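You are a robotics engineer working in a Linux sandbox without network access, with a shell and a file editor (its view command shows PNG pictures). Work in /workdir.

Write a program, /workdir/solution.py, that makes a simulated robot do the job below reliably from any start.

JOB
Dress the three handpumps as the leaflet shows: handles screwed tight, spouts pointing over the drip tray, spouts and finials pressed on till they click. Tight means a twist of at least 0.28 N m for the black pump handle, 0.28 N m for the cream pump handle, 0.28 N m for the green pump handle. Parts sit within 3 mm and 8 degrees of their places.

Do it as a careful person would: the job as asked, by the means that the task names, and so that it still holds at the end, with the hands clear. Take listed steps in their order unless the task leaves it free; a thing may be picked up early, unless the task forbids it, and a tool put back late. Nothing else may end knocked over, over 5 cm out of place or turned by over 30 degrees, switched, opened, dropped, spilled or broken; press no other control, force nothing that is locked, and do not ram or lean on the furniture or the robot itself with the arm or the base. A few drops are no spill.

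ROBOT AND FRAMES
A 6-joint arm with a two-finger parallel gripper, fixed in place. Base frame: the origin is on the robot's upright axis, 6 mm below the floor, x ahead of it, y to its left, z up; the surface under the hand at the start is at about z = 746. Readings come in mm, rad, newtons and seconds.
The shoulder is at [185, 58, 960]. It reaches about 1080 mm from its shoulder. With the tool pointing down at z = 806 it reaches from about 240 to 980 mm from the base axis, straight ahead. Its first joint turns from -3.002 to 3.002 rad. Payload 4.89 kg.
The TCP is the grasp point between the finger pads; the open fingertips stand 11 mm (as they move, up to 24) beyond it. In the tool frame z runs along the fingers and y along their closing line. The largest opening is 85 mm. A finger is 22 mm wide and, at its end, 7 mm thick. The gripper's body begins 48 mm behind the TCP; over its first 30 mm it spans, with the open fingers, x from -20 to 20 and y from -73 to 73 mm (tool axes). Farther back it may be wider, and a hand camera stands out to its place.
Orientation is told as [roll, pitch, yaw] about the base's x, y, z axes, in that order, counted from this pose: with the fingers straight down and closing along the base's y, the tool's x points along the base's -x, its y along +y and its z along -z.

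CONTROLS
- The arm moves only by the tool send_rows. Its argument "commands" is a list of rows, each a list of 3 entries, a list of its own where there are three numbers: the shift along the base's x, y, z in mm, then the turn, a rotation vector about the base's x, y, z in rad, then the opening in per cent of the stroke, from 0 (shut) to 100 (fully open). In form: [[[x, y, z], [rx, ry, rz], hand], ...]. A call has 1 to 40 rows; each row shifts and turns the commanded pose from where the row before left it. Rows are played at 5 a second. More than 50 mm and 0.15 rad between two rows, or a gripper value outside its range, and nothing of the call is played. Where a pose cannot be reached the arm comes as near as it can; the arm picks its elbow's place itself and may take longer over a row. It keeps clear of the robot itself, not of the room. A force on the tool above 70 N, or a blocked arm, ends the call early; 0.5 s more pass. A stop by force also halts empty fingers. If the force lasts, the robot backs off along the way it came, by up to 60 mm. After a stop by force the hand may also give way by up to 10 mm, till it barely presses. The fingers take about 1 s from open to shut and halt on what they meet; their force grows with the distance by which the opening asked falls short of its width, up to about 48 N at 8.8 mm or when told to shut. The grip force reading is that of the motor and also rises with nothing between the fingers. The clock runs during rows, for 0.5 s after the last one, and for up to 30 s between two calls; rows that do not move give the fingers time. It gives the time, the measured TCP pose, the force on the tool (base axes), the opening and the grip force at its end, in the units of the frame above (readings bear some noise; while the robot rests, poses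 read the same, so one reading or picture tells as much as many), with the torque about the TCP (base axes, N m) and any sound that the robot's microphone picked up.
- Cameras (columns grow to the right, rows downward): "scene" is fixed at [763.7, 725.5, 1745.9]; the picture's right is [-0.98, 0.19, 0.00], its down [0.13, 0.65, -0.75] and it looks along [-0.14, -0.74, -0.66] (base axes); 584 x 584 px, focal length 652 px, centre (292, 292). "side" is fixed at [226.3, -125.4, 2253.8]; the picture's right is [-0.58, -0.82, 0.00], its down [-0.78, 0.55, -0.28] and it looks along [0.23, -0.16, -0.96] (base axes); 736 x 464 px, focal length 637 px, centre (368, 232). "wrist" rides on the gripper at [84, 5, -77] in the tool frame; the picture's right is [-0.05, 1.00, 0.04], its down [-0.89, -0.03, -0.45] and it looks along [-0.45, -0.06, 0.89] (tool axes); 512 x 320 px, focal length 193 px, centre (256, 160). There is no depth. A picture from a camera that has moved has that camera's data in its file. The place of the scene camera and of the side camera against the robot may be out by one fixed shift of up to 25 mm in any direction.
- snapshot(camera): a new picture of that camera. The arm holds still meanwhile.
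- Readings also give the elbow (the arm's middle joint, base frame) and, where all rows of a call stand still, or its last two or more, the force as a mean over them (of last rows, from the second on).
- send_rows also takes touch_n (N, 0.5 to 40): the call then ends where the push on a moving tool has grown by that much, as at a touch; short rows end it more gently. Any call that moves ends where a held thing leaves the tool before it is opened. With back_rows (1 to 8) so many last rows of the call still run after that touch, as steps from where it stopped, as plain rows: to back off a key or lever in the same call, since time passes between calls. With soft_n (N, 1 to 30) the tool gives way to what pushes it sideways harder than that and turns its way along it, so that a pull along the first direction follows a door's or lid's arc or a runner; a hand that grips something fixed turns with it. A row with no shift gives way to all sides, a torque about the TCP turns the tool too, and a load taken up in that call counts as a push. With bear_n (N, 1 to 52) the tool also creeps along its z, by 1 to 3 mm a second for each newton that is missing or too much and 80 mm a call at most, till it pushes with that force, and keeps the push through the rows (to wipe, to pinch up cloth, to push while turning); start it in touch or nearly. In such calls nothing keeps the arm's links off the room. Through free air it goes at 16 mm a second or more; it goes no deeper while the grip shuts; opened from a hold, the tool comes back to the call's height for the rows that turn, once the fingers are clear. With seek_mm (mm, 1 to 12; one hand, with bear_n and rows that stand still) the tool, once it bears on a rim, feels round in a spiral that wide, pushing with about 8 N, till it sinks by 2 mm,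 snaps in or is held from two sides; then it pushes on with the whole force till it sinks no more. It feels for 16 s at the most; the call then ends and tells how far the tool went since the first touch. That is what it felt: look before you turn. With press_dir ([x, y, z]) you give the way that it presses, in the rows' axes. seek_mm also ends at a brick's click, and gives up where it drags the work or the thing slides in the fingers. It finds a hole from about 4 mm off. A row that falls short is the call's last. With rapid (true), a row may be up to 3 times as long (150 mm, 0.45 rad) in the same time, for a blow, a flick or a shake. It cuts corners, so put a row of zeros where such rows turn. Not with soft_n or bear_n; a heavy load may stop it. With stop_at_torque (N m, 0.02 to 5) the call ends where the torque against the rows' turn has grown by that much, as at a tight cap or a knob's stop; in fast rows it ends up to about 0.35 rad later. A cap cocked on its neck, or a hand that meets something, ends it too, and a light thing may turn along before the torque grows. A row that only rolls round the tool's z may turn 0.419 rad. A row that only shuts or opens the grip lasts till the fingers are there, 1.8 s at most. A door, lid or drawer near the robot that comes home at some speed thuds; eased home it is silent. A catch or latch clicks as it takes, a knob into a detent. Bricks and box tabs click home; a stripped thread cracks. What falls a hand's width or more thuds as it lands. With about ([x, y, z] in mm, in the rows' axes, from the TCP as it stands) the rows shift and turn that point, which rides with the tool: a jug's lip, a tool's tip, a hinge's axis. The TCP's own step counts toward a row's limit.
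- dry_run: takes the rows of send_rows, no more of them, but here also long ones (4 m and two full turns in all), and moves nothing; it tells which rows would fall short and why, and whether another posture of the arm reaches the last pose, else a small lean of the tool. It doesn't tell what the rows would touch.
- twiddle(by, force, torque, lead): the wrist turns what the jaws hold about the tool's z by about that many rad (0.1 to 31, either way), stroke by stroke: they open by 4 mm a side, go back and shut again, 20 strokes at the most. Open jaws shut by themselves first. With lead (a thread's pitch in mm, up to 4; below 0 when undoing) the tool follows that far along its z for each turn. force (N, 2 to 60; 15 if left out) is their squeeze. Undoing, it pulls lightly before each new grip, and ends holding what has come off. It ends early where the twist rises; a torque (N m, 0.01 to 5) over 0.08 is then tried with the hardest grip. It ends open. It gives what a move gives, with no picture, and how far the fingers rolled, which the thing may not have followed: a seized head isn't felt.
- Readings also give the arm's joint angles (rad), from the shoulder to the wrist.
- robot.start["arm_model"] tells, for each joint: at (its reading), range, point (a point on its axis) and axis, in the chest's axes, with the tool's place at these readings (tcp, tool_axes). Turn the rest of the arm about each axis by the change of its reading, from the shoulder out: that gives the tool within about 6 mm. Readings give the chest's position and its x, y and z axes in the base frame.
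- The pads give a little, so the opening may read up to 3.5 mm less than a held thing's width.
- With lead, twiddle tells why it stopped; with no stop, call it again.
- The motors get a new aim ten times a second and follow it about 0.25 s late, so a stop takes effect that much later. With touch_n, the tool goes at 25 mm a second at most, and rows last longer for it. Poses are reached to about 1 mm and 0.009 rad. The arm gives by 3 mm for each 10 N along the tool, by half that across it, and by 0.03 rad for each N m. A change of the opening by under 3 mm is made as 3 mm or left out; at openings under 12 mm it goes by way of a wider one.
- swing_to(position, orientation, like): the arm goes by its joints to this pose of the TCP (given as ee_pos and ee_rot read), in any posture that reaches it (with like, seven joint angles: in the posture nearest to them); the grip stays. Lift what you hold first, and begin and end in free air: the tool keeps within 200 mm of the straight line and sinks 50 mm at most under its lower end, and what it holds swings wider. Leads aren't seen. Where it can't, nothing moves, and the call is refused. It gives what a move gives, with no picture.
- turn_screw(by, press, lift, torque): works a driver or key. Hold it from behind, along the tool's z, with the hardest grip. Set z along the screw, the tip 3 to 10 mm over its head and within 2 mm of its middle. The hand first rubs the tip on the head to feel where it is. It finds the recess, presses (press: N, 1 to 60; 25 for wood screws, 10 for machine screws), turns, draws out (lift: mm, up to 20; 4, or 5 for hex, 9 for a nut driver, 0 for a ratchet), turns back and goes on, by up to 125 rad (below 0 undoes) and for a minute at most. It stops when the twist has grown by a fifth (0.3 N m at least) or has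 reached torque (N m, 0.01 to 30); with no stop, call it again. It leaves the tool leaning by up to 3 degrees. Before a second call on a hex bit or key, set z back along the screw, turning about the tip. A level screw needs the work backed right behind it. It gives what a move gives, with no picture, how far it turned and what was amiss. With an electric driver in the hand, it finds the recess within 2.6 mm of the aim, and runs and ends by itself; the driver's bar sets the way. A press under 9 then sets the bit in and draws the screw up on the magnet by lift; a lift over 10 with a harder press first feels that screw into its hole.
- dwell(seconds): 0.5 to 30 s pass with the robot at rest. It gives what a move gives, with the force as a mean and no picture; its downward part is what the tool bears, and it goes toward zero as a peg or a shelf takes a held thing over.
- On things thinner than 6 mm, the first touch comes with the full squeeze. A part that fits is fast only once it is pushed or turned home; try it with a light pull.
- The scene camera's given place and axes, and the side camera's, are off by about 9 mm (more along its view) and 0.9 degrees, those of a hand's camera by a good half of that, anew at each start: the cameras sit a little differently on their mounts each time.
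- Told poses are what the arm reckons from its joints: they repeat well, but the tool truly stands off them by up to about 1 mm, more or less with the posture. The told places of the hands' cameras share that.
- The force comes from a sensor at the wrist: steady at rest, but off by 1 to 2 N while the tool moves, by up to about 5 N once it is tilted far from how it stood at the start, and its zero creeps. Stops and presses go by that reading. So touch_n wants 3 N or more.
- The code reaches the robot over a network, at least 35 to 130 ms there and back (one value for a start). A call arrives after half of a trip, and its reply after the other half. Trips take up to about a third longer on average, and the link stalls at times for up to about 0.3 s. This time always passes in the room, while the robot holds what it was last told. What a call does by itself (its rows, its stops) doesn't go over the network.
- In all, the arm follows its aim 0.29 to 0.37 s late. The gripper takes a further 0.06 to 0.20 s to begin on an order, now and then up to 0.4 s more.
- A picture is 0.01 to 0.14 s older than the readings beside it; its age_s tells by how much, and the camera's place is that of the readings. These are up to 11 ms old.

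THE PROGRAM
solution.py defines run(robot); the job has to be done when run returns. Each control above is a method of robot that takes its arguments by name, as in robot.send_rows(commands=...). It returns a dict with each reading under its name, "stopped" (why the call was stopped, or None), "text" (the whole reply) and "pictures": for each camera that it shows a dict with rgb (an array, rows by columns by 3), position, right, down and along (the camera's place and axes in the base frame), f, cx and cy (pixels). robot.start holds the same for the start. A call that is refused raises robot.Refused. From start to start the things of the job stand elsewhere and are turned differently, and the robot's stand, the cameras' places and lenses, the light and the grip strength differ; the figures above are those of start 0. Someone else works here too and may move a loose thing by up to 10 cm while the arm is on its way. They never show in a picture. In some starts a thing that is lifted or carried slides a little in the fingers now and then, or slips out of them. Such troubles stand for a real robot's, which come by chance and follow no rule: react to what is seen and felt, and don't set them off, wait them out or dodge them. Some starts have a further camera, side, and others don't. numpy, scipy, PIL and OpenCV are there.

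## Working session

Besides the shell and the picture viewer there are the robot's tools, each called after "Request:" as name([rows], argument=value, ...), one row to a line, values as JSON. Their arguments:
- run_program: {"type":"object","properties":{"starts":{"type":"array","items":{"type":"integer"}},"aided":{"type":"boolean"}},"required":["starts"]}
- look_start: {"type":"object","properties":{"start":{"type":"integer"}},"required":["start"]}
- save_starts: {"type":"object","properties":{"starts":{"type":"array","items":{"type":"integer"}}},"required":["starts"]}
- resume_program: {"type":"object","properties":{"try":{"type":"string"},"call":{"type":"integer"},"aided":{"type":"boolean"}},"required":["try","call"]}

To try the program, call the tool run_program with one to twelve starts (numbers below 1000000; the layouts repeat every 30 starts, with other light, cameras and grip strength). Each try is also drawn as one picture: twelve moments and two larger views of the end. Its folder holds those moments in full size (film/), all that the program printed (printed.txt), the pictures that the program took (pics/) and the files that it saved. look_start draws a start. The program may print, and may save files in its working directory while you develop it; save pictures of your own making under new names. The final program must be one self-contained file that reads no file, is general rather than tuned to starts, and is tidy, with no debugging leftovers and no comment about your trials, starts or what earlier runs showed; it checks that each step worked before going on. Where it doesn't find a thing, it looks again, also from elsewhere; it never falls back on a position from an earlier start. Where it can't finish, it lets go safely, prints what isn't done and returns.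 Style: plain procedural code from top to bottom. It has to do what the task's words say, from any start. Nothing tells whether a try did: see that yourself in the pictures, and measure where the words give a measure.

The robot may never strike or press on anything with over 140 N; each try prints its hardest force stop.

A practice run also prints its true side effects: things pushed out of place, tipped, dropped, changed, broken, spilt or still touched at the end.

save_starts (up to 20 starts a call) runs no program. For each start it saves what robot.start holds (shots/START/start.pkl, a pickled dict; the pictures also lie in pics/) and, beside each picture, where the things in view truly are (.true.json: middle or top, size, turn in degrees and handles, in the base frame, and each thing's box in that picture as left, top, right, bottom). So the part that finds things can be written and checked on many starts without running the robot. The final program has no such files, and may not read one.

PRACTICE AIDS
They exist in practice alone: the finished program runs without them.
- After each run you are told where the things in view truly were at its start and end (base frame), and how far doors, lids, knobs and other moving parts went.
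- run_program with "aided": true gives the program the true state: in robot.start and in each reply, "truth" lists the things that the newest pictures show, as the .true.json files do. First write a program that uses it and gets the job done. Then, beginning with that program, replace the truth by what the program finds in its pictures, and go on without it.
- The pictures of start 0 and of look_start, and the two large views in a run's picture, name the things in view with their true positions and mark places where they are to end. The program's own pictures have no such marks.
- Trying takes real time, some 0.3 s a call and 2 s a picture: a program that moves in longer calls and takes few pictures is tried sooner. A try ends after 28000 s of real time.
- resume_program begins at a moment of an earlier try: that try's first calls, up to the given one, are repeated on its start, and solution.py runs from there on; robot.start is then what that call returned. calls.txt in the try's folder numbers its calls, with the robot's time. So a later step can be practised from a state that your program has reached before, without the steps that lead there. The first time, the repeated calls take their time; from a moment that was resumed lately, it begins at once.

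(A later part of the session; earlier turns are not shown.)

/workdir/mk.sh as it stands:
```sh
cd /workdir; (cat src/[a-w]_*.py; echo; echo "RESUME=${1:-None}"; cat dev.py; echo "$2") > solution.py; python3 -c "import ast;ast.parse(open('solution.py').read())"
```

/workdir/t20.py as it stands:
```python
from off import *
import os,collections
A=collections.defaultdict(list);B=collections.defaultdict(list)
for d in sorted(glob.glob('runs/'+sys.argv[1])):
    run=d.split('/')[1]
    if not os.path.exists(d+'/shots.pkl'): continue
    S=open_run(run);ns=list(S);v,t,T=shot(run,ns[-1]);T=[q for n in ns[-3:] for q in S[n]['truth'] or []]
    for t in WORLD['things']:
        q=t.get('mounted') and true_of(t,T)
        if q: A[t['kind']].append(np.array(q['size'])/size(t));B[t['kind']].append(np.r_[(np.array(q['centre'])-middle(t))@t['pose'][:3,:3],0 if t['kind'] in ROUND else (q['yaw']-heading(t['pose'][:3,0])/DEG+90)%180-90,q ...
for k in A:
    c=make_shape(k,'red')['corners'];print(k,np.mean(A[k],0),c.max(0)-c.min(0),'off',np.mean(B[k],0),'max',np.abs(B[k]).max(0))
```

```bash
cd /workdir && cat src/f_survey.py; cat t61.py; cat dev.py
```

```text
# ---------------------------------------------------------------- surveying the table

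CLIPS = ("red", "blue", "yellow")
HANDLES = ("black", "cream", "green")
SEARCH_ORDER = (["spout rack"], ["spout"], ["grid"], ["tray"], ["handle"], ["peg board"], ["clip"], ["collar"], ["ferrule", "finial"])
LOOKS = (((-90, -10), (0, 0), (90, -10)), ((135, 10), (45, 20), (-45, 20), (-135, 10)))
SURE = 0.45
TABLE = 744.0


def sweep():
    """Two rows of pictures from high above the table, taken with the hand facing opposite ways, which change each time."""
    scene = ARM["robot"].start["pictures"]["scene"]
    eye, along = np.array(scene["position"]), np.array(scene["along"])
    bearing, height = heading(eye + along * (WORLD["table"] - eye[2]) / along[2] - ARM["base"]), WORLD["table"] + 365
    rows, ways = ([], []), (-1) ** WORLD["sweeps"] * np.array([1, -1])
    WORLD["sweeps"] += 1
    for views, radius, way, count in zip(rows, (720, 500), ways, (7, 5)):
        limits = np.arcsin(ARM["side"] / radius) + [-1.78, 1.78]
        for b in np.linspace(*np.clip(bearing + way * np.array([-50, 50]) * DEG, *limits), count):
            at = [*(ARM["base"][:2] + radius * np.array([np.cos(b), np.sin(b)])), height]
            if travel(hand_pose(at, b + way * 90 * DEG, -15 * DEG), 85):
                views.append(snap())
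    return rows


def balance_white(views):
    """The fingers are a neutral grey, so they give the camera's colour cast."""
    masked = np.array([view["rgb"][views[0]["free"] == 0] for view in views])
    brightest = masked.sum(2).max(0)
    grey = masked[:, brightest < np.median(brightest)].mean((0, 1))
    WORLD["grey"] = grey / grey.mean()


def things_of(*kinds):
    return [thing for thing in WORLD["things"] if thing["kind"] in kinds]


def find_as_laid_out(chart, views):
    """Find the things that lie on the table, all afresh."""
    for thing in things_of(*sum(SEARCH_ORDER[2:], [])):
        thing["pose"] = None
    for group in SEARCH_ORDER[2:]:
        assign(things_of(*group), offers(things_of(*group), chart, 0), views, 0.3)


def find_everything(out, back):
    kinds = ["plinth", "leaflet", "spout rack", "peg board", "tray", "grid"] + ["spout", "collar", "ferrule", "finial"] * 3
    WORLD["things"] = ([make_thing(kind) for kind in kinds] + [make_thing("clip", colour) for colour in CLIPS]
                       + [make_thing("handle", colour) for colour in HANDLES])
    plinth, leaflet, rack = WORLD["things"][:3]
    balance_white(out + back)
    find_plinth(plinth, out, back)
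    find_leaflet(leaflet, plinth, out + back)
    chart = whole_chart(out + back)
    assign([rack], offers([rack], chart, 0), out + back, 0.25)
    if rack["pose"] is not None:
        find_spouts(things_of("spout"), rack, out + back)
    find_as_laid_out(chart, out + back)
    return WORLD["things"]


def set_table(height, view):
    """Take the table to be at this height, and the camera to sit so much higher on the hand that this view stays the same."""
    rise = height - WORLD["table"]
    WORLD.update(table=height, mount=WORLD["mount"] @ pose(rise * camera(view)[2, :3]))
    for thing in neighbours(None):
        thing["pose"] = shifted(thing["pose"], rise * Z)


def measure_closely(plinth, views):
    """Close, slanted pictures of the plinth tell exactly how the camera sits and how high the table is."""
    set_table(TABLE, views[0])
    at, back, close, tried = spot(plinth, (0, 50, 50)), heading(plinth["pose"][:3, 1]), [], []
    for side, lean, span in ((-90, -25, 260), (-70, 30, 300), (0, 35, 270), (70, 30, 300), (90, -25, 260)):
        close += picture_of(at, back + side * DEG, lean, span)
    for table in TABLE + np.arange(-30, 31, 2):
        set_table(table, views[0])
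        tried.append((edge_match(plinth, close, 4), table))
    table = max(tried)[1]
    set_table(table, views[0])
    calibrate([plinth], views + close, (6, 5, 4, 4, 3, 3, 2, 2, 1.5, 1.5))
    require(edge_match(plinth, close) > 0.5, "the plinth could not be measured")
    for view in views + close:
        mask_hand(view)
    for thing in neighbours(plinth):
        thing["pose"] = shifted(thing["pose"], Z * (WORLD["table"] - table))
        settle(thing, best_views(views + close, middle(thing), 6))
    find_as_laid_out(whole_chart(views), views + close)
    feet = np.vstack([skin(thing)[:, :2] for thing in neighbours(None) if thing["kind"] != "handle"])
    WORLD["border"] = feet[ConvexHull(feet).vertices]


def missing():
    return [thing for thing in WORLD["things"] if thing["pose"] is None]


def follow_nudge(thing, views):
    """Fit a thing afresh, and keep the new place if it suits the pictures clearly better."""
    before, was = dict(thing), support(thing, views)
    settle(thing, views, (8, 7, 6, 5, 4, 3, 2, 2))
    if support(thing, views) < was + 0.07:
        thing.update(before)


def forget_unseen(chart):
    """Check the loose things on a chart against its pictures. Those in doubt lose their places, which are given as hints."""
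    hints = []
    for thing in neighbours(None):
        inside = np.abs((middle(thing)[:2] - chart["low"]) / CELL - np.array(chart["shape"]) / 2) < np.array(chart["shape"]) / 2 - 15
        if thing["kind"] in ("plinth", "leaflet") or thing.get("mounted") or not inside.all():
            continue
        views = best_views(chart["views"], middle(thing), 5)
        if thing.get("doubted") or support(thing, views) < 0.4:
            hints.append(dict(thing, prior=1.25 if thing["score"] > SURE else 1.05))
            WORLD["ghosts"] += [middle(thing)] * int(thing["score"] <= SURE)
            thing.update(pose=None, doubted=False)
        else:
            follow_nudge(thing, views)
    return hints


def search(charts, hints, least, lost):
    """Search for lost things at and near the hinted places, on a chart and, lying aslant, on a second chart if there is one."""
    views, (plinth, rack) = charts[0]["views"], things_of("plinth", "spout rack")
    for group in SEARCH_ORDER:
        things = [thing for thing in lost if thing["kind"] in group]
        guesses = [guess for k, chart in enumerate(charts) for guess in offers(things, chart, k + 1)]
        for guess in guesses:
            alike = [hint for hint in hints if hint["shape"] is guess["shape"] and np.linalg.norm(middle(hint) - middle(guess)) < 12]
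            guess["prior"] *= max([1] + [hint["prior"] for hint in alike])
        for foot in spout_holes(plinth, rack) if things and "spout" in group else []:
            guesses.append(dict(things[0], pose=standing_spout(things[0], foot, views)[1], prior=1.1))
        assign(things, hints + guesses, views, least)


def pictures_round(at, looks, span):
    return [view for side, lean in looks for view in picture_of(at, heading(at - ARM["base"]) + side * DEG, lean, span)]


def look_closely(thing):
    """Search for a faintly seen thing once more in close pictures. A very faint one that does not show there is given up."""
    faint, reach = dict(thing), thing["shape"]["radius"] + 50
    views = pictures_round(middle(faint), LOOKS[0], 130 + reach)
    thing["pose"] = None
    if views:
        search([chart_round(views, middle(faint), reach)] * 2, [dict(faint, prior=1)], max(faint["score"], 0.3), [thing])
    if thing["pose"] is None and faint["score"] > 0.3:
        thing.update(faint)
    elif thing["pose"] is None:
        WORLD["ghosts"].append(middle(faint))


def look_again(thing, seats):
    """Look for a thing from several sides where it was last known, then from more sides, then all over the table."""
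    hints, views, nearby = [], [], []
    if thing["pose"] is not None:
        thing["last"] = np.r_[middle(thing)[:2], (middle(thing)[2] + WORLD["table"]) / 2]
    for seat in [seat for seat in seats if "part" not in seat and "last" in thing][:1]:
        if np.hypot(*(middle(seat) - thing["last"])[:2]) < 50:
            hints.append(dict(seat, prior=1.25))
    for looks in LOOKS if "last" in thing else ():
        views += pictures_round(thing["last"], looks, 340)
        if views:
            nearby = [chart_round(views[:], thing["last"], 240)]
            hints += forget_unseen(nearby[0])
            search(nearby, hints, SURE, missing())
            if not missing():
                return
    chart = whole_chart(views + sum(sweep(), []))
    hints += forget_unseen(chart)
    search([chart], hints, SURE, missing())
    thing["doubted"], unsure = False, missing()
    search([chart] + nearby, hints, 0.2, unsure)
    for other in unsure:
        if other["pose"] is not None and other["score"] <= SURE:
            look_closely(other)


def read_leaflet(leaflet, view):
    """The order of the clips and of the handles in the leaflet's drawing of the finished pumps, with how clearly it shows."""
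    marks, readings = np.array([(-28, -13), (-1, -19), (25, -24), (-25, 19), (2, 15), (29, 10)]), []
    middles = np.mgrid[-75:12, 55:80].reshape(2, -1).T
    for scale in (0.92, 1, 1.08):
        across, up = (scale * marks[:, None] + middles).transpose(2, 0, 1)
        pixels = project(view, spot(leaflet, np.dstack([across, 0.498 * up, 0.867 * up])))[0]
        rgb, seen = sample(view["rgb"], pixels), sample(view["free"], pixels)
        alike = {colour: [cv2.blur(row.reshape(-1, 25), (5, 3)) for row in seen * likeness(rgb, colour)] for colour in CLIPS + HANDLES}
        readings += [(np.mean([alike[colour][k] for k, colour in enumerate(clips + handles)], axis=0).max(), clips, handles)
                     for clips in itertools.permutations(CLIPS) for handles in itertools.permutations(HANDLES)]
    return max(readings)


def list_seats(plinth, clips, handles):
    """The parts as they are to sit on the plinth, in the leaflet's order."""
    places = [("tray", None, (0, 121.1, 6)), ("grid", None, (0, 121.1, 10.3))]
    plain = (None,) * 3
    for kind, colours, y, z in (("spout", plain, 55, 31.3), ("collar", plain, 0, 29.8), ("clip", clips, 0, 74.7),
                                ("ferrule", plain, 0, 90.8), ("handle", handles, 0, 119), ("finial", plain, 0, 273.6)):
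        places += [(kind, colour, (x, y, z)) for colour, x in zip(colours, PUMPS)]
    return [dict(make_thing(kind, colour, pose(spot(plinth, at), plinth["pose"][:3, :3])), place=at) for kind, colour, at in places]


def survey(seats):
    """Find all things, read the leaflet and list the seats that are to be filled."""
    WORLD.update({"first finds": []}, table=TABLE, size=1.0, things=[], mount=np.eye(4))
    out, back = sweep()
    plinth, leaflet = find_everything(out, back)[:2]
    require(match(plinth, out + back) > 0.25, "the plinth was not found")
    measure_closely(plinth, out + back)
    WORLD["first views"], WORLD["first finds"] = out + back, [dict(thing) for thing in neighbours(None) if thing["score"] > 0.36]
    drawing = spot(leaflet, (-45, 50, 87))
    readings = [read_leaflet(leaflet, view) for view in out + back]
    for side, lean, span in ((0, 30, 220), (30, 20, 280), (-30, 20, 280)):
        if max(readings)[0] < 0.9:
            readings += [read_leaflet(leaflet, view) for view in picture_of(drawing, heading(leaflet["pose"][:3, 1]) + side * DEG, lean, span)]
    require(max(readings)[0] > 0.7, "the leaflet could not be read")
    if missing():
        look_again(missing()[0], [])
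    seats += list_seats(plinth, *max(readings)[1:])
from off import *
import off
R='047_start117';S=open_run(R)
v,t,T=shot(R,min(m for m in S if m>71));t=max([t for t in loose_parts() if t['kind']=='ferrule'],key=lambda t:radius_of(middle(t)))
L=things_of('leaflet')[0];print(L['shape']['corners'][:,0].max()*size(L))
sc=scenery(neighbours(t))
p=best_plan(t,None,neighbours(t),[((0,0,z),None,0,0,z-28) for z in (32,36,40,44)]);print({k:p[k] for k in p if k!='thing'})
out=[]
for lean in range(36,72,3):
  for face in range(-100,30,6):
    for roll in range(0,360,15):
      tool=rolled(hand_pose(Z*0,face*DEG,lean*DEG),roll*DEG)
      c=carry(tool,hand_corners(0)[0].reshape(-1,3));c=c[c[:,2]<c[:,2].min()+1].mean(0);tool=shifted(tool,spot(t,28*Z)-c)
      if not reachable(tool,.4): continue
      g=hand_gaps(tool,0,sc['cloud']);out.append((min(g.min(),lowest(tool,0)-WORLD['table']),g[:10].min(),g[10],posture(tool)[1],lean,face,roll))
print(np.array(sorted(out,reverse=True)[:6]));print(np.array(sorted([o for o in out if o[-1]%180==0],reverse=True)[:6]))


# ======== development logging (not part of the final program)
import pickle,time,sys,os,types
np.set_printoptions(suppress=True,linewidth=200,precision=1)
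DEV=dict(n=0,calls=0,truth=None,clock=0,shots=[],view=None,log=open('log.txt','w'),pic=0)
def log(*a): print('%4d %6.1f'%(DEV['calls'],DEV['clock']),*a,file=DEV['log'],flush=True)
_print=print
def print(*a,**k):
    _print(*a,**k)
    if 'file' not in k: log('PRINT',*a)
class Proxy:
    def __init__(s,r): s.r=r
    def __getattr__(s,k): return getattr(s.r,k)
    def snapshot(s,camera):
        q=s.r.snapshot(camera=camera);DEV['calls']+=1;DEV['truth']=q.get('truth')
        sh=dict(pic=q['pictures']['wrist'],tool=ARM['tool'],width=ARM['width'],truth=q.get('truth'))
        if 'filling' not in DEV:
            DEV['id']=len(DEV['shots']);DEV['shots'].append(sh);pickle.dump(DEV['shots'],open('survey.pkl','wb'))
        else:
            DEV['id']=DEV['calls']+1000;pic=dict(sh['pic'],rgb=cv2.imencode('.jpg',np.asarray(sh['pic']['rgb'],np.uint8),[cv2.IMWRITE_JPEG_QUALITY,97,cv2.IMWRITE_JPEG_SAMPLING_FACTOR,cv2.IMWRITE_JPEG_SAMPLING_FACTOR_444])[1])
            pickle.dump(dict(sh,pic=pic,state=state()),open('shots.pkl','ab'))
        return q
    def call(s,f,k):
        r=f(**k);DEV['calls']+=1;DEV['clock']=r['clock'];c=k.pop('commands',None)
        log('    .',(len(c),np.sum([a[0] for a in c],0)) if c else 'twiddle',k or '','p',r['ee_pos'],'F',r['ft_force'],'T',r['wrist_torque'],'w',r['grip_width'],(r['stopped'] or '')[:75],r.get('heard') or '',r.get('fingers rolled',''),'SHORT' if 'short' in r['text'] else '')
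        for l in r['text'].splitlines():
            if 'leant' in l: log('PRINT LEANT',l)
            if 'hardest press' in l: DEV['press']=l[-6:]
        return r
    def send_rows(s,**k): return s.call(s.r.send_rows,k)
    def dwell(s,**k): return s.call(s.r.dwell,k)
    def twiddle(s,**k): return s.call(s.r.twiddle,k)
def state():
    ix=lambda x:next((i for i,t in enumerate(WORLD['things']) if t is x),None)
    return dict(n=DEV['calls'],world={a:b for a,b in WORLD.items() if a not in('things','shapes','seats','first views','first finds')},firsts=[(t['kind'],t['colour'],t['pose']) for t in WORLD.get('first finds',[])],things=[dict({a:b for a,b in t.items() if a!='shape'},views=[v['id'] for v in t['views']]) for t in WORLD['things']],
                thing=ix(DEV.get('thing')),held=ix(ARM['held']),arm={a:ARM[a] for a in('grip','opening','aim')},seats=[ix(q.get('part')) for q in DEV.get('seats',[])],tag=DEV.get('tag'))
def terr(t):
    c=[q for q in DEV['truth'] or [] if q['name'].split()[-1]==t['kind'] and (t['colour'] or '') in q['name']]
    if not c or t['pose'] is None: return ''
    q=min(c,key=lambda q:np.linalg.norm(middle(t)-q['centre']));e=q['centre']-middle(t)
    return 'TRUE-est(tool) %s tilt %s/%.0f yaw %.0f'%(e@ARM['tool'][:3,:3],q.get('tilt'),np.arccos(min(1,t['pose'][2,2]))/DEG,wrap(q['yaw']*DEG-heading(t['pose'][:3,0]))/DEG) if np.linalg.norm(e)<40 else ''
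def wrapf(n,after=None,before=None):
    f=globals()[n]
    def g(*a,**k):
        b=before(*a,**k) if before else None;r=None
        try:
            r=f(*a,**k);return r
        finally:
            if after: after(r,b,*a,**k)
    globals()[n]=g
def keep(r,b): DEV['view']=r;DEV['recent']=DEV.get('recent',[])[-3:]+[r];r['id']=DEV['id']
wrapf('snap',keep)
def pre(tag):
    def f(t,*a,**k): DEV['thing']=t;DEV['tag']=tag;return t['pose']
    return f
def fitted(tag):
    def f(r,b,t,*a,**k):
        DEV['tag']=None
        if t['pose'] is None or b is None: return
        if tag=='inhand' and distance(b,t['pose'])>.01: log('SLID',name(t),(middle(t)-middle(dict(t,pose=b)))@ARM['tool'][:3,:3],terr(t))
        R=ARM['tool'][:3,:3];v=DEV['view']
        log(tag,name(t),'moved(tool)',(middle(t)-middle(dict(t,pose=b)))@R,turn_between(b,t['pose'])@R/DEG,'edge %.2f paint %.2f'%(edge_match(t,[v],3,.6),paint_match(t,[v],.6)),terr(t))
    return f
for n,g in (('check_on','check'),('look_in_hand','inhand'),('stayed','stayed')): wrapf(n,fitted(g),pre(g))
def leanof(t): return '%d%s'%(round(np.arccos(min(1,-t[2,2]))/DEG),'-' if t[2,0]>.05 else '')
wrapf('next_move',lambda p,b,*a:log('PLAN',p and p['cost']<np.inf and '%s %s c%.0f %s/%s hold %s open %.0f/%.0f r %.0f cpu %.0f'%(name(p['thing']),'seat' if 'seat' in p else 'ASIDE',p['cost'],leanof(p['tool']),leanof(p['goal']@inverse(p['grip'])),p['hold'][0],p['opening'],p['release'],radius_of(p['tool'][:3,3]),time.process_time()-b)),lambda *a:time.process_time())
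def relto(r,b,t,goal,*a): log('INSERTED',name(t),(t['pose']-goal)[:3,3]@ARM['tool'][:3,:3]*0+(t['pose']-goal)[:3,3],turn_between(goal,t['pose'])/DEG)
wrapf('insert',relto)
wrapf('weight',lambda r,b:ARM['held'] and log('WEIGHT %.2f'%(r-ARM['held']['tare'])))
wrapf('walls_felt',lambda r,b,w,f:log('WALLS',name(ARM['held'] or dict(kind='?',colour='')),np.array([(q-b)[:3,3]@w for q in r or []])),lambda w,f:ARM['tool'])
def prelevel(t): DEV['level']=t
wrapf('feel_level',lambda r,b,t:DEV.pop('level'),prelevel)
wrapf('let_go',None,lambda:'level' in DEV and log('LEVEL',DEV['level']['kind'],'%.1f'%(lowest(ARM['tool'],ARM['width'])-spot(DEV['level'],FLOORS[DEV['level']['kind']]*Z)[2]),leanof(ARM['tool'])))
def reviewed(r,b,*a):
    log('REVIEW',[(name(t),None if t['pose'] is None else middle(t).round().tolist(),round(float(t.get('score',0)),2)) for t,p in zip(WORLD['things'],b) if p is None or t['pose'] is None or distance(p,t['pose'])>4])
wrapf('look_again',reviewed,lambda *a:[t['pose'] for t in WORLD['things']])
def prefill(seat,seats):
    log('FILL',name(seat),seat['place']);DEV.update(filling=1,seats=seats);pickle.dump(state(),open('fills.pkl','ab'))
wrapf('fill',None,prefill)
def inspected(r,b,seats):
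    V=DEV['recent'][-3:];log('INSPECT',[(name(q)[:9],round(float(support(q['part'],V)),2)) for q in seats if 'part' in q])
wrapf('inspect',inspected)
def many(f):
    f=open(f,'rb');out=[]
    try:
        while 1: out.append(pickle.load(f))
    except Exception: return out
def resumed(seats):
    note(DEV['now'])
    d='/workdir/runs/'+RESUME[0];shots={s['state']['n']:s for s in many(d+'/shots.pkl')};sv=pickle.load(open(d+'/survey.pkl','rb'));cache={}
    st=max([s['state'] for s in shots.values()]+many(d+'/fills.pkl')[::-1],key=lambda s:(s['n']<=RESUME[1],s['n'],sum(q is not None for q in s['seats'])))
    DEV['shots']=sv;pickle.dump(sv,open('survey.pkl','wb'));DEV['calls']=RESUME[1]
    def view(i):
        if i not in cache:
            s=sv[i] if i<1000 else shots[i-1000];pic=s['pic'] if i<1000 else dict(s['pic'],rgb=cv2.imdecode(s['pic']['rgb'],1));keep=dict(ARM)
            if i>=1000: pickle.dump(s,open('shots.pkl','ab'))
            ARM.update(robot=types.SimpleNamespace(snapshot=lambda camera:dict(pictures=dict(wrist=pic))),tool=s['tool'],width=s['width']);DEV['id']=i;cache[i]=snap();ARM.update(keep)
        return cache[i]
    WORLD.update(st['world']);WORLD['things']=T=[{'score':.6,**make_thing(a['kind'],a['colour']),**a,'views':[view(i) for i in a['views']]} for a in st['things']]
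    seats+=list_seats(T[0],CLIPS,HANDLES);WORLD['first views']=[view(i) for i in range(12)];WORLD['first finds']=[make_thing(*a) for a in st.get('firsts',[])]
    for q,i in zip(seats,st['seats']):
        if i is not None: q['part']=T[i]
    for t in T:
        if t.get('doubted'): ARM['leave']=t,ARM['width']+28
    ARM['opening']=ARM['width'];del seats[RESUME[2]:]
def last_seat(thing,seats,f=last_seat): return f(thing,seats) if any(q['shape'] is thing['shape'] for q in seats) else 0
DROP={}
def dropper(r,b,t):
    if DROP.get(t['kind']) and ARM['held'] is t:
        DROP[t['kind']]-=1;rng=np.random.default_rng(DEV['calls']);h=rng.uniform(0,40);a=rng.uniform(0,30)*(.2 if t['kind'] in('tray','grid','handle') else 1)
        to=turned(shifted(ARM['aim'],h*Z),a*DEG*turn(Z*rng.uniform(0,7))@X,middle(t));cl=scenery(neighbours(t))['cloud']
        if not reachable(to) or hand_gaps(to,ARM['width']+8,cl).min()<5 or lowest(to,85)<WORLD['table']+5: to=shifted(ARM['aim'],h*Z);a=0
        move(to,10);ARM['held']=None;jaws(ARM['width']+8);raise RuntimeError('INJECTED drop of %s %.0f mm %.0f deg'%(name(t),h+30,a))
wrapf('lift',dropper)
BIAS={}
def biased(r,b,plan):
    t=plan['thing']
    if BIAS.get(t['kind']) and ARM['held'] is t:
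        v=np.array(BIAS[t['kind']].pop(0),float);t['pose']=t['pose']@pose(v[:3],turn(v[3:]*DEG));ARM['grip']=t['taken']=inverse(ARM['tool'])@t['pose'];log('PRINT BIASED',v)
wrapf('grasp',biased)
if RESUME: survey=resumed
_run=run
def run(robot):
    t0=time.time()
    robot=Proxy(robot)
    if RESUME:
        DEV['now']=robot.start;robot.start=pickle.load(open('/workdir/runs/'+RESUME[0]+'/start.pkl','rb'))
    pickle.dump(dict(robot.start),open('start.pkl','wb'))
    _run(robot)
    P=things_of('plinth')[0];pickle.dump(state(),open('end.pkl','wb'))
    _print('plinth',P['pose'][:3,3],'yaw %.1f'%(heading(P['pose'][:3,0])/DEG),'s %.3f'%WORLD['size'],'real %.0f MB %d'%(time.time()-t0,__import__('resource').getrusage(0).ru_maxrss//1024),DEV.get('press',''))
```

```bash
cd /workdir && sh mk.sh && tail -3 solution.py && du -sh runs && df -h /workdir | tail -1
```

```text
    P=things_of('plinth')[0];pickle.dump(state(),open('end.pkl','wb'))
    _print('plinth',P['pose'][:3,3],'yaw %.1f'%(heading(P['pose'][:3,0])/DEG),'s %.3f'%WORLD['size'],'real %.0f MB %d'%(time.time()-t0,__import__('resource').getrusage(0).ru_maxrss//1024),DEV.get('press',''))

8.2G	runs
/dev/vda        252G  9.9G   72G  13% /
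```

Request:
run_program(starts=[121,122,123,124,125,126,127,128], aided=true)

```text
start 121: the program ran to its end; ended at 1645 s after 741 calls; force stops 0; side effects: none; picture: runs/048_start121/film.png
truly, at the start (base frame, mm): drip tray middle [363.0, -362.0, 760.0], turned -119.0 degrees; drip grid middle [314.0, -642.0, 764.0], turned 124.0 degrees; pillar collar middle [784.0, -469.0, 757.0], turned -120.0 degrees; red pump clip middle [180.0, -485.0, 785.0], turned -125.0 degrees; handle ferrule middle [572.0, -335.0, 763.0], turned -13.0 degrees; pillar collar middle [701.0, -320.0, 757.0], turned -162.0 degrees; blue pump clip middle [428.0, -817.0, 785.0], turned -123.0 degrees; handle ferrule middle [880.0, -200.0, 763.0], turned 38.0 degrees; pillar collar middle [904.0, -462.0, 757.0], turned 153.0 degrees; yellow pump clip middle [72.0, -854.0, 785.0], turned 6.0 degrees; handle ferrule middle [722.0, -565.0, 763.0], turned -86.0 degrees; black pump handle middle [680.0, -463.0, 776.0], turned 120.0 degrees; brass finial middle [932.0, -204.0, 763.0], turned -170.0 degrees; swan neck spout middle [152.0, -653.0, 846.0], turned -141.0 degrees; cream pump handle middle [536.0, -222.0, 765.0], turned 179.0 degrees; brass finial middle [652.0, -186.0, 763.0], turned 98.0 degrees
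truly, at the end (base frame, mm): drip tray middle [565.0, -579.0, 765.0], turned -141.0 degrees; drip grid middle [565.0, -579.0, 773.0], turned 39.0 degrees; pillar collar middle [408.0, -553.0, 786.0], turned -96.0 degrees; red pump clip middle [569.0, -411.0, 858.0], turned -141.0 degrees; handle ferrule middle [408.0, -553.0, 851.0], turned -179.0 degrees; pillar collar middle [577.0, -420.0, 786.0], turned 100.0 degrees; blue pump clip middle [484.0, -478.0, 858.0], turned -142.0 degrees; handle ferrule middle [577.0, -420.0, 851.0], turned -14.0 degrees; pillar collar middle [493.0, -486.0, 786.0], turned 116.0 degrees; yellow pump clip middle [401.0, -544.0, 858.0], turned -142.0 degrees; handle ferrule middle [492.0, -487.0, 851.0], turned -118.0 degrees; black pump handle middle [576.0, -420.0, 945.0], turned -123.0 degrees; brass finial middle [492.0, -487.0, 1030.0], turned 48.0 degrees; swan neck spout middle [628.0, -485.0, 862.0], turned -141.0 degrees; cream pump handle middle [492.0, -487.0, 945.0], turned -112.0 degrees; brass finial middle [576.0, -420.0, 1030.0], turned -118.0 degrees
Trouble: the ferrule is not where it was.
The three pumps are dressed.
plinth [ 491.9 -486.1  749.1] yaw -141.7 s 0.977 real 1691 MB 451

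start 122: the program ran to its end; ended at 1772 s after 773 calls; force stops 0; side effects: none; picture: runs/048_start122/film.png
truly, at the start (base frame, mm): drip tray middle [400.0, -718.0, 744.0], turned 139.0 degrees; drip grid middle [432.0, -460.0, 748.0], turned 50.0 degrees; pillar collar middle [366.0, -380.0, 740.0], turned 113.0 degrees; red pump clip middle [269.0, -736.0, 771.0], turned 134.0 degrees; handle ferrule middle [527.0, -267.0, 747.0], turned -132.0 degrees; pillar collar middle [902.0, -495.0, 740.0], turned 68.0 degrees; blue pump clip middle [181.0, -589.0, 771.0], turned -76.0 degrees; handle ferrule middle [749.0, -554.0, 747.0], turned -126.0 degrees; pillar collar middle [763.0, -400.0, 740.0], turned -77.0 degrees; yellow pump clip middle [124.0, -654.0, 771.0], turned 38.0 degrees; handle ferrule middle [696.0, -338.0, 747.0], turned -151.0 degrees; black pump handle middle [981.0, -331.0, 763.0], turned 112.0 degrees; brass finial middle [463.0, -271.0, 747.0], turned -162.0 degrees; swan neck spout middle [112.0, -740.0, 836.0], turned -136.0 degrees; cream pump handle middle [869.0, -163.0, 749.0], turned -55.0 degrees; brass finial middle [779.0, -246.0, 747.0], turned -90.0 degrees
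truly, at the end (base frame, mm): drip tray middle [606.0, -596.0, 750.0], turned -137.0 degrees; drip grid middle [605.0, -596.0, 758.0], turned -137.0 degrees; pillar collar middle [604.0, -425.0, 772.0], turned 110.0 degrees; red pump clip middle [594.0, -415.0, 849.0], turned -137.0 degrees; handle ferrule middle [518.0, -504.0, 842.0], turned -15.0 degrees; pillar collar middle [434.0, -582.0, 772.0], turned 51.0 degrees; blue pump clip middle [510.0, -494.0, 849.0], turned -137.0 degrees; handle ferrule middle [435.0, -582.0, 842.0], turned -174.0 degrees; pillar collar middle [518.0, -504.0, 772.0], turned -33.0 degrees; yellow pump clip middle [426.0, -573.0, 849.0], turned -137.0 degrees; handle ferrule middle [603.0, -425.0, 842.0], turned 87.0 degrees; black pump handle middle [603.0, -424.0, 943.0], turned 146.0 degrees; brass finial middle [519.0, -503.0, 1035.0], turned -23.0 degrees; swan neck spout middle [664.0, -489.0, 854.0], turned -137.0 degrees; cream pump handle middle [519.0, -503.0, 943.0], turned -4.0 degrees; brass finial middle [603.0, -424.0, 1035.0], turned 58.0 degrees
The three pumps are dressed.
plinth [ 518.9 -503.4  732.3] yaw -136.9 s 1.051 real 1897 MB 470

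start 123: the program ran to its end; ended at 1768 s after 796 calls; force stops 1, the hardest at 70 N; side effects: none; picture: runs/048_start123/film.png
truly, at the start (base frame, mm): drip tray middle [231.0, -437.0, 761.0], turned -128.0 degrees; drip grid middle [158.0, -805.0, 765.0], turned -62.0 degrees; pillar collar middle [541.0, -432.0, 758.0], turned 72.0 degrees; red pump clip middle [-18.0, -678.0, 788.0], turned 4.0 degrees; handle ferrule middle [603.0, -404.0, 764.0], turned -43.0 degrees; pillar collar middle [706.0, -683.0, 758.0], turned 100.0 degrees; blue pump clip middle [331.0, -938.0, 788.0], turned 41.0 degrees; handle ferrule middle [542.0, -723.0, 764.0], turned -74.0 degrees; pillar collar middle [820.0, -472.0, 758.0], turned -89.0 degrees; yellow pump clip middle [201.0, -630.0, 788.0], turned 74.0 degrees; handle ferrule middle [510.0, -333.0, 764.0], turned 171.0 degrees; black pump handle middle [583.0, -200.0, 767.0], turned -54.0 degrees; brass finial middle [366.0, -274.0, 765.0], turned 62.0 degrees; swan neck spout middle [-34.0, -817.0, 853.0], turned -137.0 degrees; cream pump handle middle [399.0, -352.0, 767.0], turned 124.0 degrees; brass finial middle [756.0, -335.0, 765.0], turned 113.0 degrees
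truly, at the end (base frame, mm): drip tray middle [433.0, -699.0, 767.0], turned -136.0 degrees; drip grid middle [432.0, -698.0, 775.0], turned -137.0 degrees; pillar collar middle [429.0, -528.0, 789.0], turned -139.0 degrees; red pump clip middle [420.0, -519.0, 866.0], turned -136.0 degrees; handle ferrule middle [346.0, -607.0, 859.0], turned 120.0 degrees; pillar collar middle [263.0, -686.0, 789.0], turned 155.0 degrees; blue pump clip middle [336.0, -599.0, 866.0], turned -136.0 degrees; handle ferrule middle [262.0, -687.0, 859.0], turned 50.0 degrees; pillar collar middle [346.0, -607.0, 789.0], turned -165.0 degrees; yellow pump clip middle [254.0, -678.0, 866.0], turned -137.0 degrees; handle ferrule middle [429.0, -528.0, 859.0], turned 21.0 degrees; black pump handle middle [428.0, -528.0, 959.0], turned 169.0 degrees; brass finial middle [345.0, -607.0, 1050.0], turned -71.0 degrees; swan neck spout middle [489.0, -592.0, 870.0], turned -136.0 degrees; cream pump handle middle [345.0, -607.0, 959.0], turned -164.0 degrees; brass finial middle [428.0, -528.0, 1050.0], turned -14.0 degrees
Trouble: the black handle slipped out of the fingers.
Trouble: the finial slipped out of the fingers.
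The three pumps are dressed.
plinth [ 344.8 -606.9  750.1] yaw -136.2 s 1.042 real 1817 MB 451

start 124: the program ran to its end; ended at 1510 s after 680 calls; force stops 0; side effects: none; picture: runs/048_start124/film.png
truly, at the start (base frame, mm): drip tray middle [404.0, -366.0, 758.0], turned 54.0 degrees; drip grid middle [347.0, -575.0, 761.0], turned -46.0 degrees; pillar collar middle [381.0, -239.0, 755.0], turned -98.0 degrees; red pump clip middle [417.0, -547.0, 782.0], turned 151.0 degrees; handle ferrule middle [724.0, -292.0, 760.0], turned -158.0 degrees; pillar collar middle [617.0, -196.0, 755.0], turned -19.0 degrees; blue pump clip middle [607.0, -561.0, 782.0], turned -39.0 degrees; handle ferrule middle [697.0, -452.0, 760.0], turned 177.0 degrees; pillar collar middle [526.0, -227.0, 755.0], turned -42.0 degrees; yellow pump clip middle [230.0, -779.0, 782.0], turned -53.0 degrees; handle ferrule middle [831.0, -352.0, 760.0], turned 169.0 degrees; black pump handle middle [603.0, -114.0, 763.0], turned 81.0 degrees; brass finial middle [1002.0, -280.0, 761.0], turned 25.0 degrees; swan neck spout middle [128.0, -583.0, 839.0], turned -133.0 degrees; cream pump handle middle [662.0, -165.0, 763.0], turned 85.0 degrees; brass finial middle [741.0, 7.0, 761.0], turned 35.0 degrees
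truly, at the end (base frame, mm): drip tray middle [622.0, -449.0, 763.0], turned 47.0 degrees; drip grid middle [622.0, -449.0, 771.0], turned 47.0 degrees; pillar collar middle [611.0, -299.0, 783.0], turned 159.0 degrees; red pump clip middle [602.0, -291.0, 851.0], turned -132.0 degrees; handle ferrule middle [610.0, -299.0, 845.0], turned -52.0 degrees; pillar collar middle [471.0, -447.0, 783.0], turned 12.0 degrees; blue pump clip middle [532.0, -365.0, 851.0], turned -133.0 degrees; handle ferrule middle [471.0, -447.0, 845.0], turned 179.0 degrees; pillar collar middle [541.0, -372.0, 783.0], turned 49.0 degrees; yellow pump clip middle [462.0, -439.0, 851.0], turned -133.0 degrees; handle ferrule middle [540.0, -372.0, 845.0], turned 6.0 degrees; black pump handle middle [610.0, -298.0, 934.0], turned -132.0 degrees; brass finial middle [471.0, -446.0, 1015.0], turned -109.0 degrees; swan neck spout middle [668.0, -352.0, 855.0], turned -133.0 degrees; cream pump handle middle [541.0, -372.0, 934.0], turned -110.0 degrees; brass finial middle [541.0, -372.0, 1014.0], turned -173.0 degrees
The three pumps are dressed.
plinth [ 540.  -371.6  748. ] yaw -133.3 s 0.927 real 1599 MB 461

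start 125: the program ran to its end; ended at 2124 s after 875 calls; force stops 0; side effects: none; picture: runs/048_start125/film.png
truly, at the start (base frame, mm): drip tray middle [364.0, -623.0, 751.0], turned -31.0 degrees; drip grid middle [365.0, -319.0, 755.0], turned 37.0 degrees; pillar collar middle [525.0, -148.0, 748.0], turned 172.0 degrees; red pump clip middle [166.0, -523.0, 775.0], turned 146.0 degrees; handle ferrule middle [522.0, -314.0, 754.0], turned 134.0 degrees; pillar collar middle [725.0, -202.0, 748.0], turned -67.0 degrees; blue pump clip middle [237.0, -663.0, 775.0], turned -143.0 degrees; handle ferrule middle [572.0, -62.0, 754.0], turned 61.0 degrees; pillar collar middle [721.0, -345.0, 748.0], turned -145.0 degrees; yellow pump clip middle [418.0, -815.0, 775.0], turned -25.0 degrees; handle ferrule middle [742.0, -480.0, 754.0], turned 122.0 degrees; black pump handle middle [678.0, -44.0, 761.0], turned -106.0 degrees; brass finial middle [710.0, -539.0, 754.0], turned 179.0 degrees; swan neck spout middle [117.0, -717.0, 833.0], turned -120.0 degrees; cream pump handle middle [663.0, -419.0, 765.0], turned -52.0 degrees; brass finial middle [899.0, -30.0, 754.0], turned 155.0 degrees
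truly, at the end (base frame, mm): drip tray middle [590.0, -504.0, 756.0], turned 45.0 degrees; drip grid middle [589.0, -503.0, 764.0], turned 45.0 degrees; pillar collar middle [583.0, -351.0, 776.0], turned -143.0 degrees; red pump clip middle [575.0, -343.0, 845.0], turned -136.0 degrees; handle ferrule middle [437.0, -495.0, 838.0], turned -16.0 degrees; pillar collar middle [438.0, -495.0, 776.0], turned -3.0 degrees; blue pump clip middle [502.0, -415.0, 845.0], turned -135.0 degrees; handle ferrule middle [583.0, -351.0, 838.0], turned -128.0 degrees; pillar collar middle [510.0, -423.0, 776.0], turned 1.0 degrees; yellow pump clip middle [430.0, -487.0, 845.0], turned -135.0 degrees; handle ferrule middle [511.0, -424.0, 838.0], turned -67.0 degrees; black pump handle middle [583.0, -352.0, 928.0], turned -131.0 degrees; brass finial middle [583.0, -352.0, 1008.0], turned -38.0 degrees; swan neck spout middle [638.0, -408.0, 848.0], turned -136.0 degrees; cream pump handle middle [510.0, -423.0, 927.0], turned 147.0 degrees; brass finial middle [510.0, -423.0, 1008.0], turned -83.0 degrees
Trouble: the spout is not where it was.
Trouble: the cream handle is not where it was.
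Trouble: the finial slipped out of the fingers.
The three pumps are dressed.
plinth [ 510.3 -422.9  741.1] yaw -135.3 s 0.930 real 2284 MB 454

start 126: the program ran to its end; ended at 1622 s after 668 calls; force stops 0; side effects: none; picture: runs/048_start126/film.png
truly, at the start (base frame, mm): drip tray middle [417.0, -424.0, 742.0], turned -134.0 degrees; drip grid middle [316.0, -664.0, 746.0], turned -55.0 degrees; pillar collar middle [554.0, -182.0, 739.0], turned 86.0 degrees; red pump clip middle [267.0, -941.0, 768.0], turned -75.0 degrees; handle ferrule middle [559.0, -296.0, 745.0], turned 141.0 degrees; pillar collar middle [816.0, -496.0, 739.0], turned -72.0 degrees; blue pump clip middle [535.0, -710.0, 768.0], turned 29.0 degrees; handle ferrule middle [634.0, -130.0, 745.0], turned 60.0 degrees; pillar collar middle [944.0, -149.0, 739.0], turned -44.0 degrees; yellow pump clip middle [28.0, -854.0, 768.0], turned 111.0 degrees; handle ferrule middle [720.0, -90.0, 745.0], turned -44.0 degrees; black pump handle middle [649.0, -255.0, 748.0], turned 37.0 degrees; brass finial middle [724.0, -286.0, 746.0], turned -129.0 degrees; swan neck spout middle [198.0, -655.0, 831.0], turned -152.0 degrees; cream pump handle middle [936.0, -250.0, 748.0], turned -163.0 degrees; brass finial middle [649.0, -315.0, 746.0], turned -23.0 degrees
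truly, at the end (base frame, mm): drip tray middle [572.0, -595.0, 748.0], turned 38.0 degrees; drip grid middle [571.0, -594.0, 756.0], turned 38.0 degrees; pillar collar middle [583.0, -431.0, 769.0], turned -128.0 degrees; red pump clip middle [575.0, -421.0, 843.0], turned -141.0 degrees; handle ferrule middle [496.0, -499.0, 836.0], turned 89.0 degrees; pillar collar middle [410.0, -567.0, 769.0], turned -79.0 degrees; blue pump clip middle [489.0, -489.0, 843.0], turned -142.0 degrees; handle ferrule middle [410.0, -567.0, 836.0], turned 99.0 degrees; pillar collar middle [496.0, -499.0, 769.0], turned -171.0 degrees; yellow pump clip middle [402.0, -557.0, 843.0], turned -142.0 degrees; handle ferrule middle [583.0, -431.0, 836.0], turned -51.0 degrees; black pump handle middle [583.0, -431.0, 933.0], turned -83.0 degrees; brass finial middle [497.0, -499.0, 1020.0], turned 14.0 degrees; swan neck spout middle [636.0, -497.0, 848.0], turned -141.0 degrees; cream pump handle middle [497.0, -499.0, 933.0], turned -119.0 degrees; brass finial middle [583.0, -431.0, 1020.0], turned 120.0 degrees
The three pumps are dressed.
plinth [ 495.8 -498.8  731.1] yaw -141.9 s 1.002 real 1716 MB 461

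start 127: the program ran to its end; ended at 1732 s after 749 calls; force stops 0; side effects: none; picture: runs/048_start127/film.png
truly, at the start (base frame, mm): drip tray middle [378.0, -294.0, 759.0], turned -111.0 degrees; drip grid middle [301.0, -479.0, 763.0], turned -33.0 degrees; pillar collar middle [564.0, -210.0, 756.0], turned -74.0 degrees; red pump clip middle [408.0, -756.0, 784.0], turned -70.0 degrees; handle ferrule middle [960.0, -321.0, 762.0], turned -174.0 degrees; pillar collar middle [998.0, -76.0, 756.0], turned 13.0 degrees; blue pump clip middle [140.0, -476.0, 784.0], turned -120.0 degrees; handle ferrule middle [510.0, -93.0, 762.0], turned -47.0 degrees; pillar collar middle [784.0, -283.0, 756.0], turned 179.0 degrees; yellow pump clip middle [144.0, -784.0, 784.0], turned 104.0 degrees; handle ferrule middle [736.0, -366.0, 762.0], turned 84.0 degrees; black pump handle middle [953.0, -61.0, 764.0], turned -19.0 degrees; brass finial middle [490.0, -196.0, 762.0], turned -60.0 degrees; swan neck spout middle [203.0, -676.0, 844.0], turned -145.0 degrees; cream pump handle middle [824.0, -328.0, 764.0], turned 103.0 degrees; brass finial middle [814.0, 36.0, 762.0], turned -90.0 degrees
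truly, at the end (base frame, mm): drip tray middle [604.0, -471.0, 765.0], turned -140.0 degrees; drip grid middle [604.0, -471.0, 772.0], turned -140.0 degrees; pillar collar middle [448.0, -449.0, 785.0], turned 146.0 degrees; red pump clip middle [602.0, -303.0, 856.0], turned -141.0 degrees; handle ferrule middle [447.0, -449.0, 850.0], turned -59.0 degrees; pillar collar middle [610.0, -313.0, 785.0], turned -81.0 degrees; blue pump clip middle [521.0, -371.0, 856.0], turned -140.0 degrees; handle ferrule middle [610.0, -312.0, 850.0], turned -67.0 degrees; pillar collar middle [529.0, -380.0, 785.0], turned 129.0 degrees; yellow pump clip middle [439.0, -440.0, 856.0], turned -140.0 degrees; handle ferrule middle [528.0, -380.0, 850.0], turned -41.0 degrees; black pump handle middle [610.0, -312.0, 943.0], turned -157.0 degrees; brass finial middle [447.0, -449.0, 1027.0], turned 86.0 degrees; swan neck spout middle [662.0, -375.0, 860.0], turned -141.0 degrees; cream pump handle middle [528.0, -380.0, 943.0], turned -83.0 degrees; brass finial middle [528.0, -380.0, 1027.0], turned 55.0 degrees
Trouble: the hand met something on its way down to the tray.
The three pumps are dressed.
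plinth [ 528.6 -380.4  747.9] yaw -140.0 s 0.966 real 1772 MB 457

start 128: the program ran to its end; ended at 1692 s after 756 calls; force stops 1, the hardest at 70 N; side effects: none; picture: runs/048_start128/film.png
truly, at the start (base frame, mm): drip tray middle [327.0, -440.0, 742.0], turned 137.0 degrees; drip grid middle [515.0, -286.0, 746.0], turned 41.0 degrees; pillar collar middle [700.0, 4.0, 739.0], turned -174.0 degrees; red pump clip middle [351.0, -286.0, 767.0], turned 19.0 degrees; handle ferrule middle [594.0, 0.0, 745.0], turned 15.0 degrees; pillar collar middle [900.0, -268.0, 739.0], turned 39.0 degrees; blue pump clip middle [461.0, -825.0, 767.0], turned 169.0 degrees; handle ferrule middle [690.0, -143.0, 745.0], turned 25.0 degrees; pillar collar middle [777.0, -175.0, 739.0], turned -139.0 degrees; yellow pump clip middle [441.0, -213.0, 767.0], turned 160.0 degrees; handle ferrule middle [808.0, -371.0, 745.0], turned 138.0 degrees; black pump handle middle [781.0, -112.0, 747.0], turned 52.0 degrees; brass finial middle [913.0, 120.0, 745.0], turned -58.0 degrees; swan neck spout middle [316.0, -540.0, 825.0], turned -141.0 degrees; cream pump handle middle [545.0, -109.0, 747.0], turned 92.0 degrees; brass finial middle [834.0, -320.0, 745.0], turned 54.0 degrees
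truly, at the end (base frame, mm): drip tray middle [684.0, -387.0, 748.0], turned 48.0 degrees; drip grid middle [684.0, -387.0, 755.0], turned 48.0 degrees; pillar collar middle [668.0, -233.0, 768.0], turned -21.0 degrees; red pump clip middle [659.0, -226.0, 837.0], turned -132.0 degrees; handle ferrule middle [598.0, -311.0, 831.0], turned -162.0 degrees; pillar collar middle [529.0, -388.0, 768.0], turned 57.0 degrees; blue pump clip middle [590.0, -303.0, 837.0], turned -133.0 degrees; handle ferrule middle [668.0, -234.0, 831.0], turned -47.0 degrees; pillar collar middle [598.0, -311.0, 768.0], turned -91.0 degrees; yellow pump clip middle [520.0, -380.0, 837.0], turned -132.0 degrees; handle ferrule middle [529.0, -388.0, 831.0], turned 112.0 degrees; black pump handle middle [668.0, -233.0, 921.0], turned -173.0 degrees; brass finial middle [668.0, -233.0, 1004.0], turned 170.0 degrees; swan neck spout middle [727.0, -287.0, 841.0], turned -131.0 degrees; cream pump handle middle [598.0, -310.0, 921.0], turned 73.0 degrees; brass finial middle [598.0, -310.0, 1004.0], turned -154.0 degrees
The three pumps are dressed.
plinth [ 598.5 -310.3  731.7] yaw -132.0 s 0.944 real 1770 MB 455
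```

```bash
cd /workdir && export OMP_NUM_THREADS=1 OPENBLAS_NUM_THREADS=1 && python3 t20.py '048*' | tail -20; grep -n "force" runs/048_start123/log.txt runs/048_start128/log.txt | grep -v "touch\|twiddle" | cut -c1-260 | head; ls runs/048_start123
```

```text
tray [299.48  58.04  21.81] [300.8  58.8  21.7] off [ 0.02  0.68 -0.18  0.16  0.  ] max [0.6  1.39 0.78 0.71 0.  ]
grid [287.36  47.83  29.85] [288.   48.   29.5] off [ 0.14  0.07 -0.46  0.03  0.  ] max [0.6  0.88 1.17 0.76 0.  ]
spout [ 18.24  80.36 167.6 ] [ 18.01  79.7  167.7 ] off [0.14 0.6  0.49 0.16 0.  ] max [1.11 1.47 1.51 1.05 0.  ]
collar [53.95 53.95 16.07] [54.  54.  16.1] off [-0.1   0.54 -0.01  0.    0.  ] max [1.   1.9  0.55 0.   0.  ]
ferrule [25.76 25.76 27.81] [25.6 25.6 28.3] off [0.17 0.46 0.03 0.   0.  ] max [1.11 1.42 0.92 0.   0.  ]
finial [24.87 24.87 28.83] [24.6 24.6 29. ] off [ 0.01  0.23 -0.19  0.    0.  ] max [0.8  0.98 1.09 0.   0.  ]
clip [65.81 49.74 73.85] [66. 50. 74.] off [ 0.23  0.47 -0.26 -0.01  0.  ] max [1.19 1.37 0.72 1.28 0.  ]
handle [ 38.    36.09 164.67] [ 38.4  38.4 164.6] off [ 0.05  0.21 -0.4   0.    0.  ] max [0.8  0.98 1.25 0.   0.  ]
runs/048_start123/log.txt:708: 665 1525.9     . (8, array([ 0.,  0., 30.]))  p [365.7, -274.4, 803.4] F [-0.3, 1.3, 6.9] T [-0.15, -0.01, 0.01] w 0.0 stopped in row 7: the force on the tool passed its limit at 70 N (the readi   
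calls.txt
end.pkl
fills.pkl
film
film.png
log.txt
pics
printed.txt
shots.pkl
solution.py
start.pkl
survey.pkl
```

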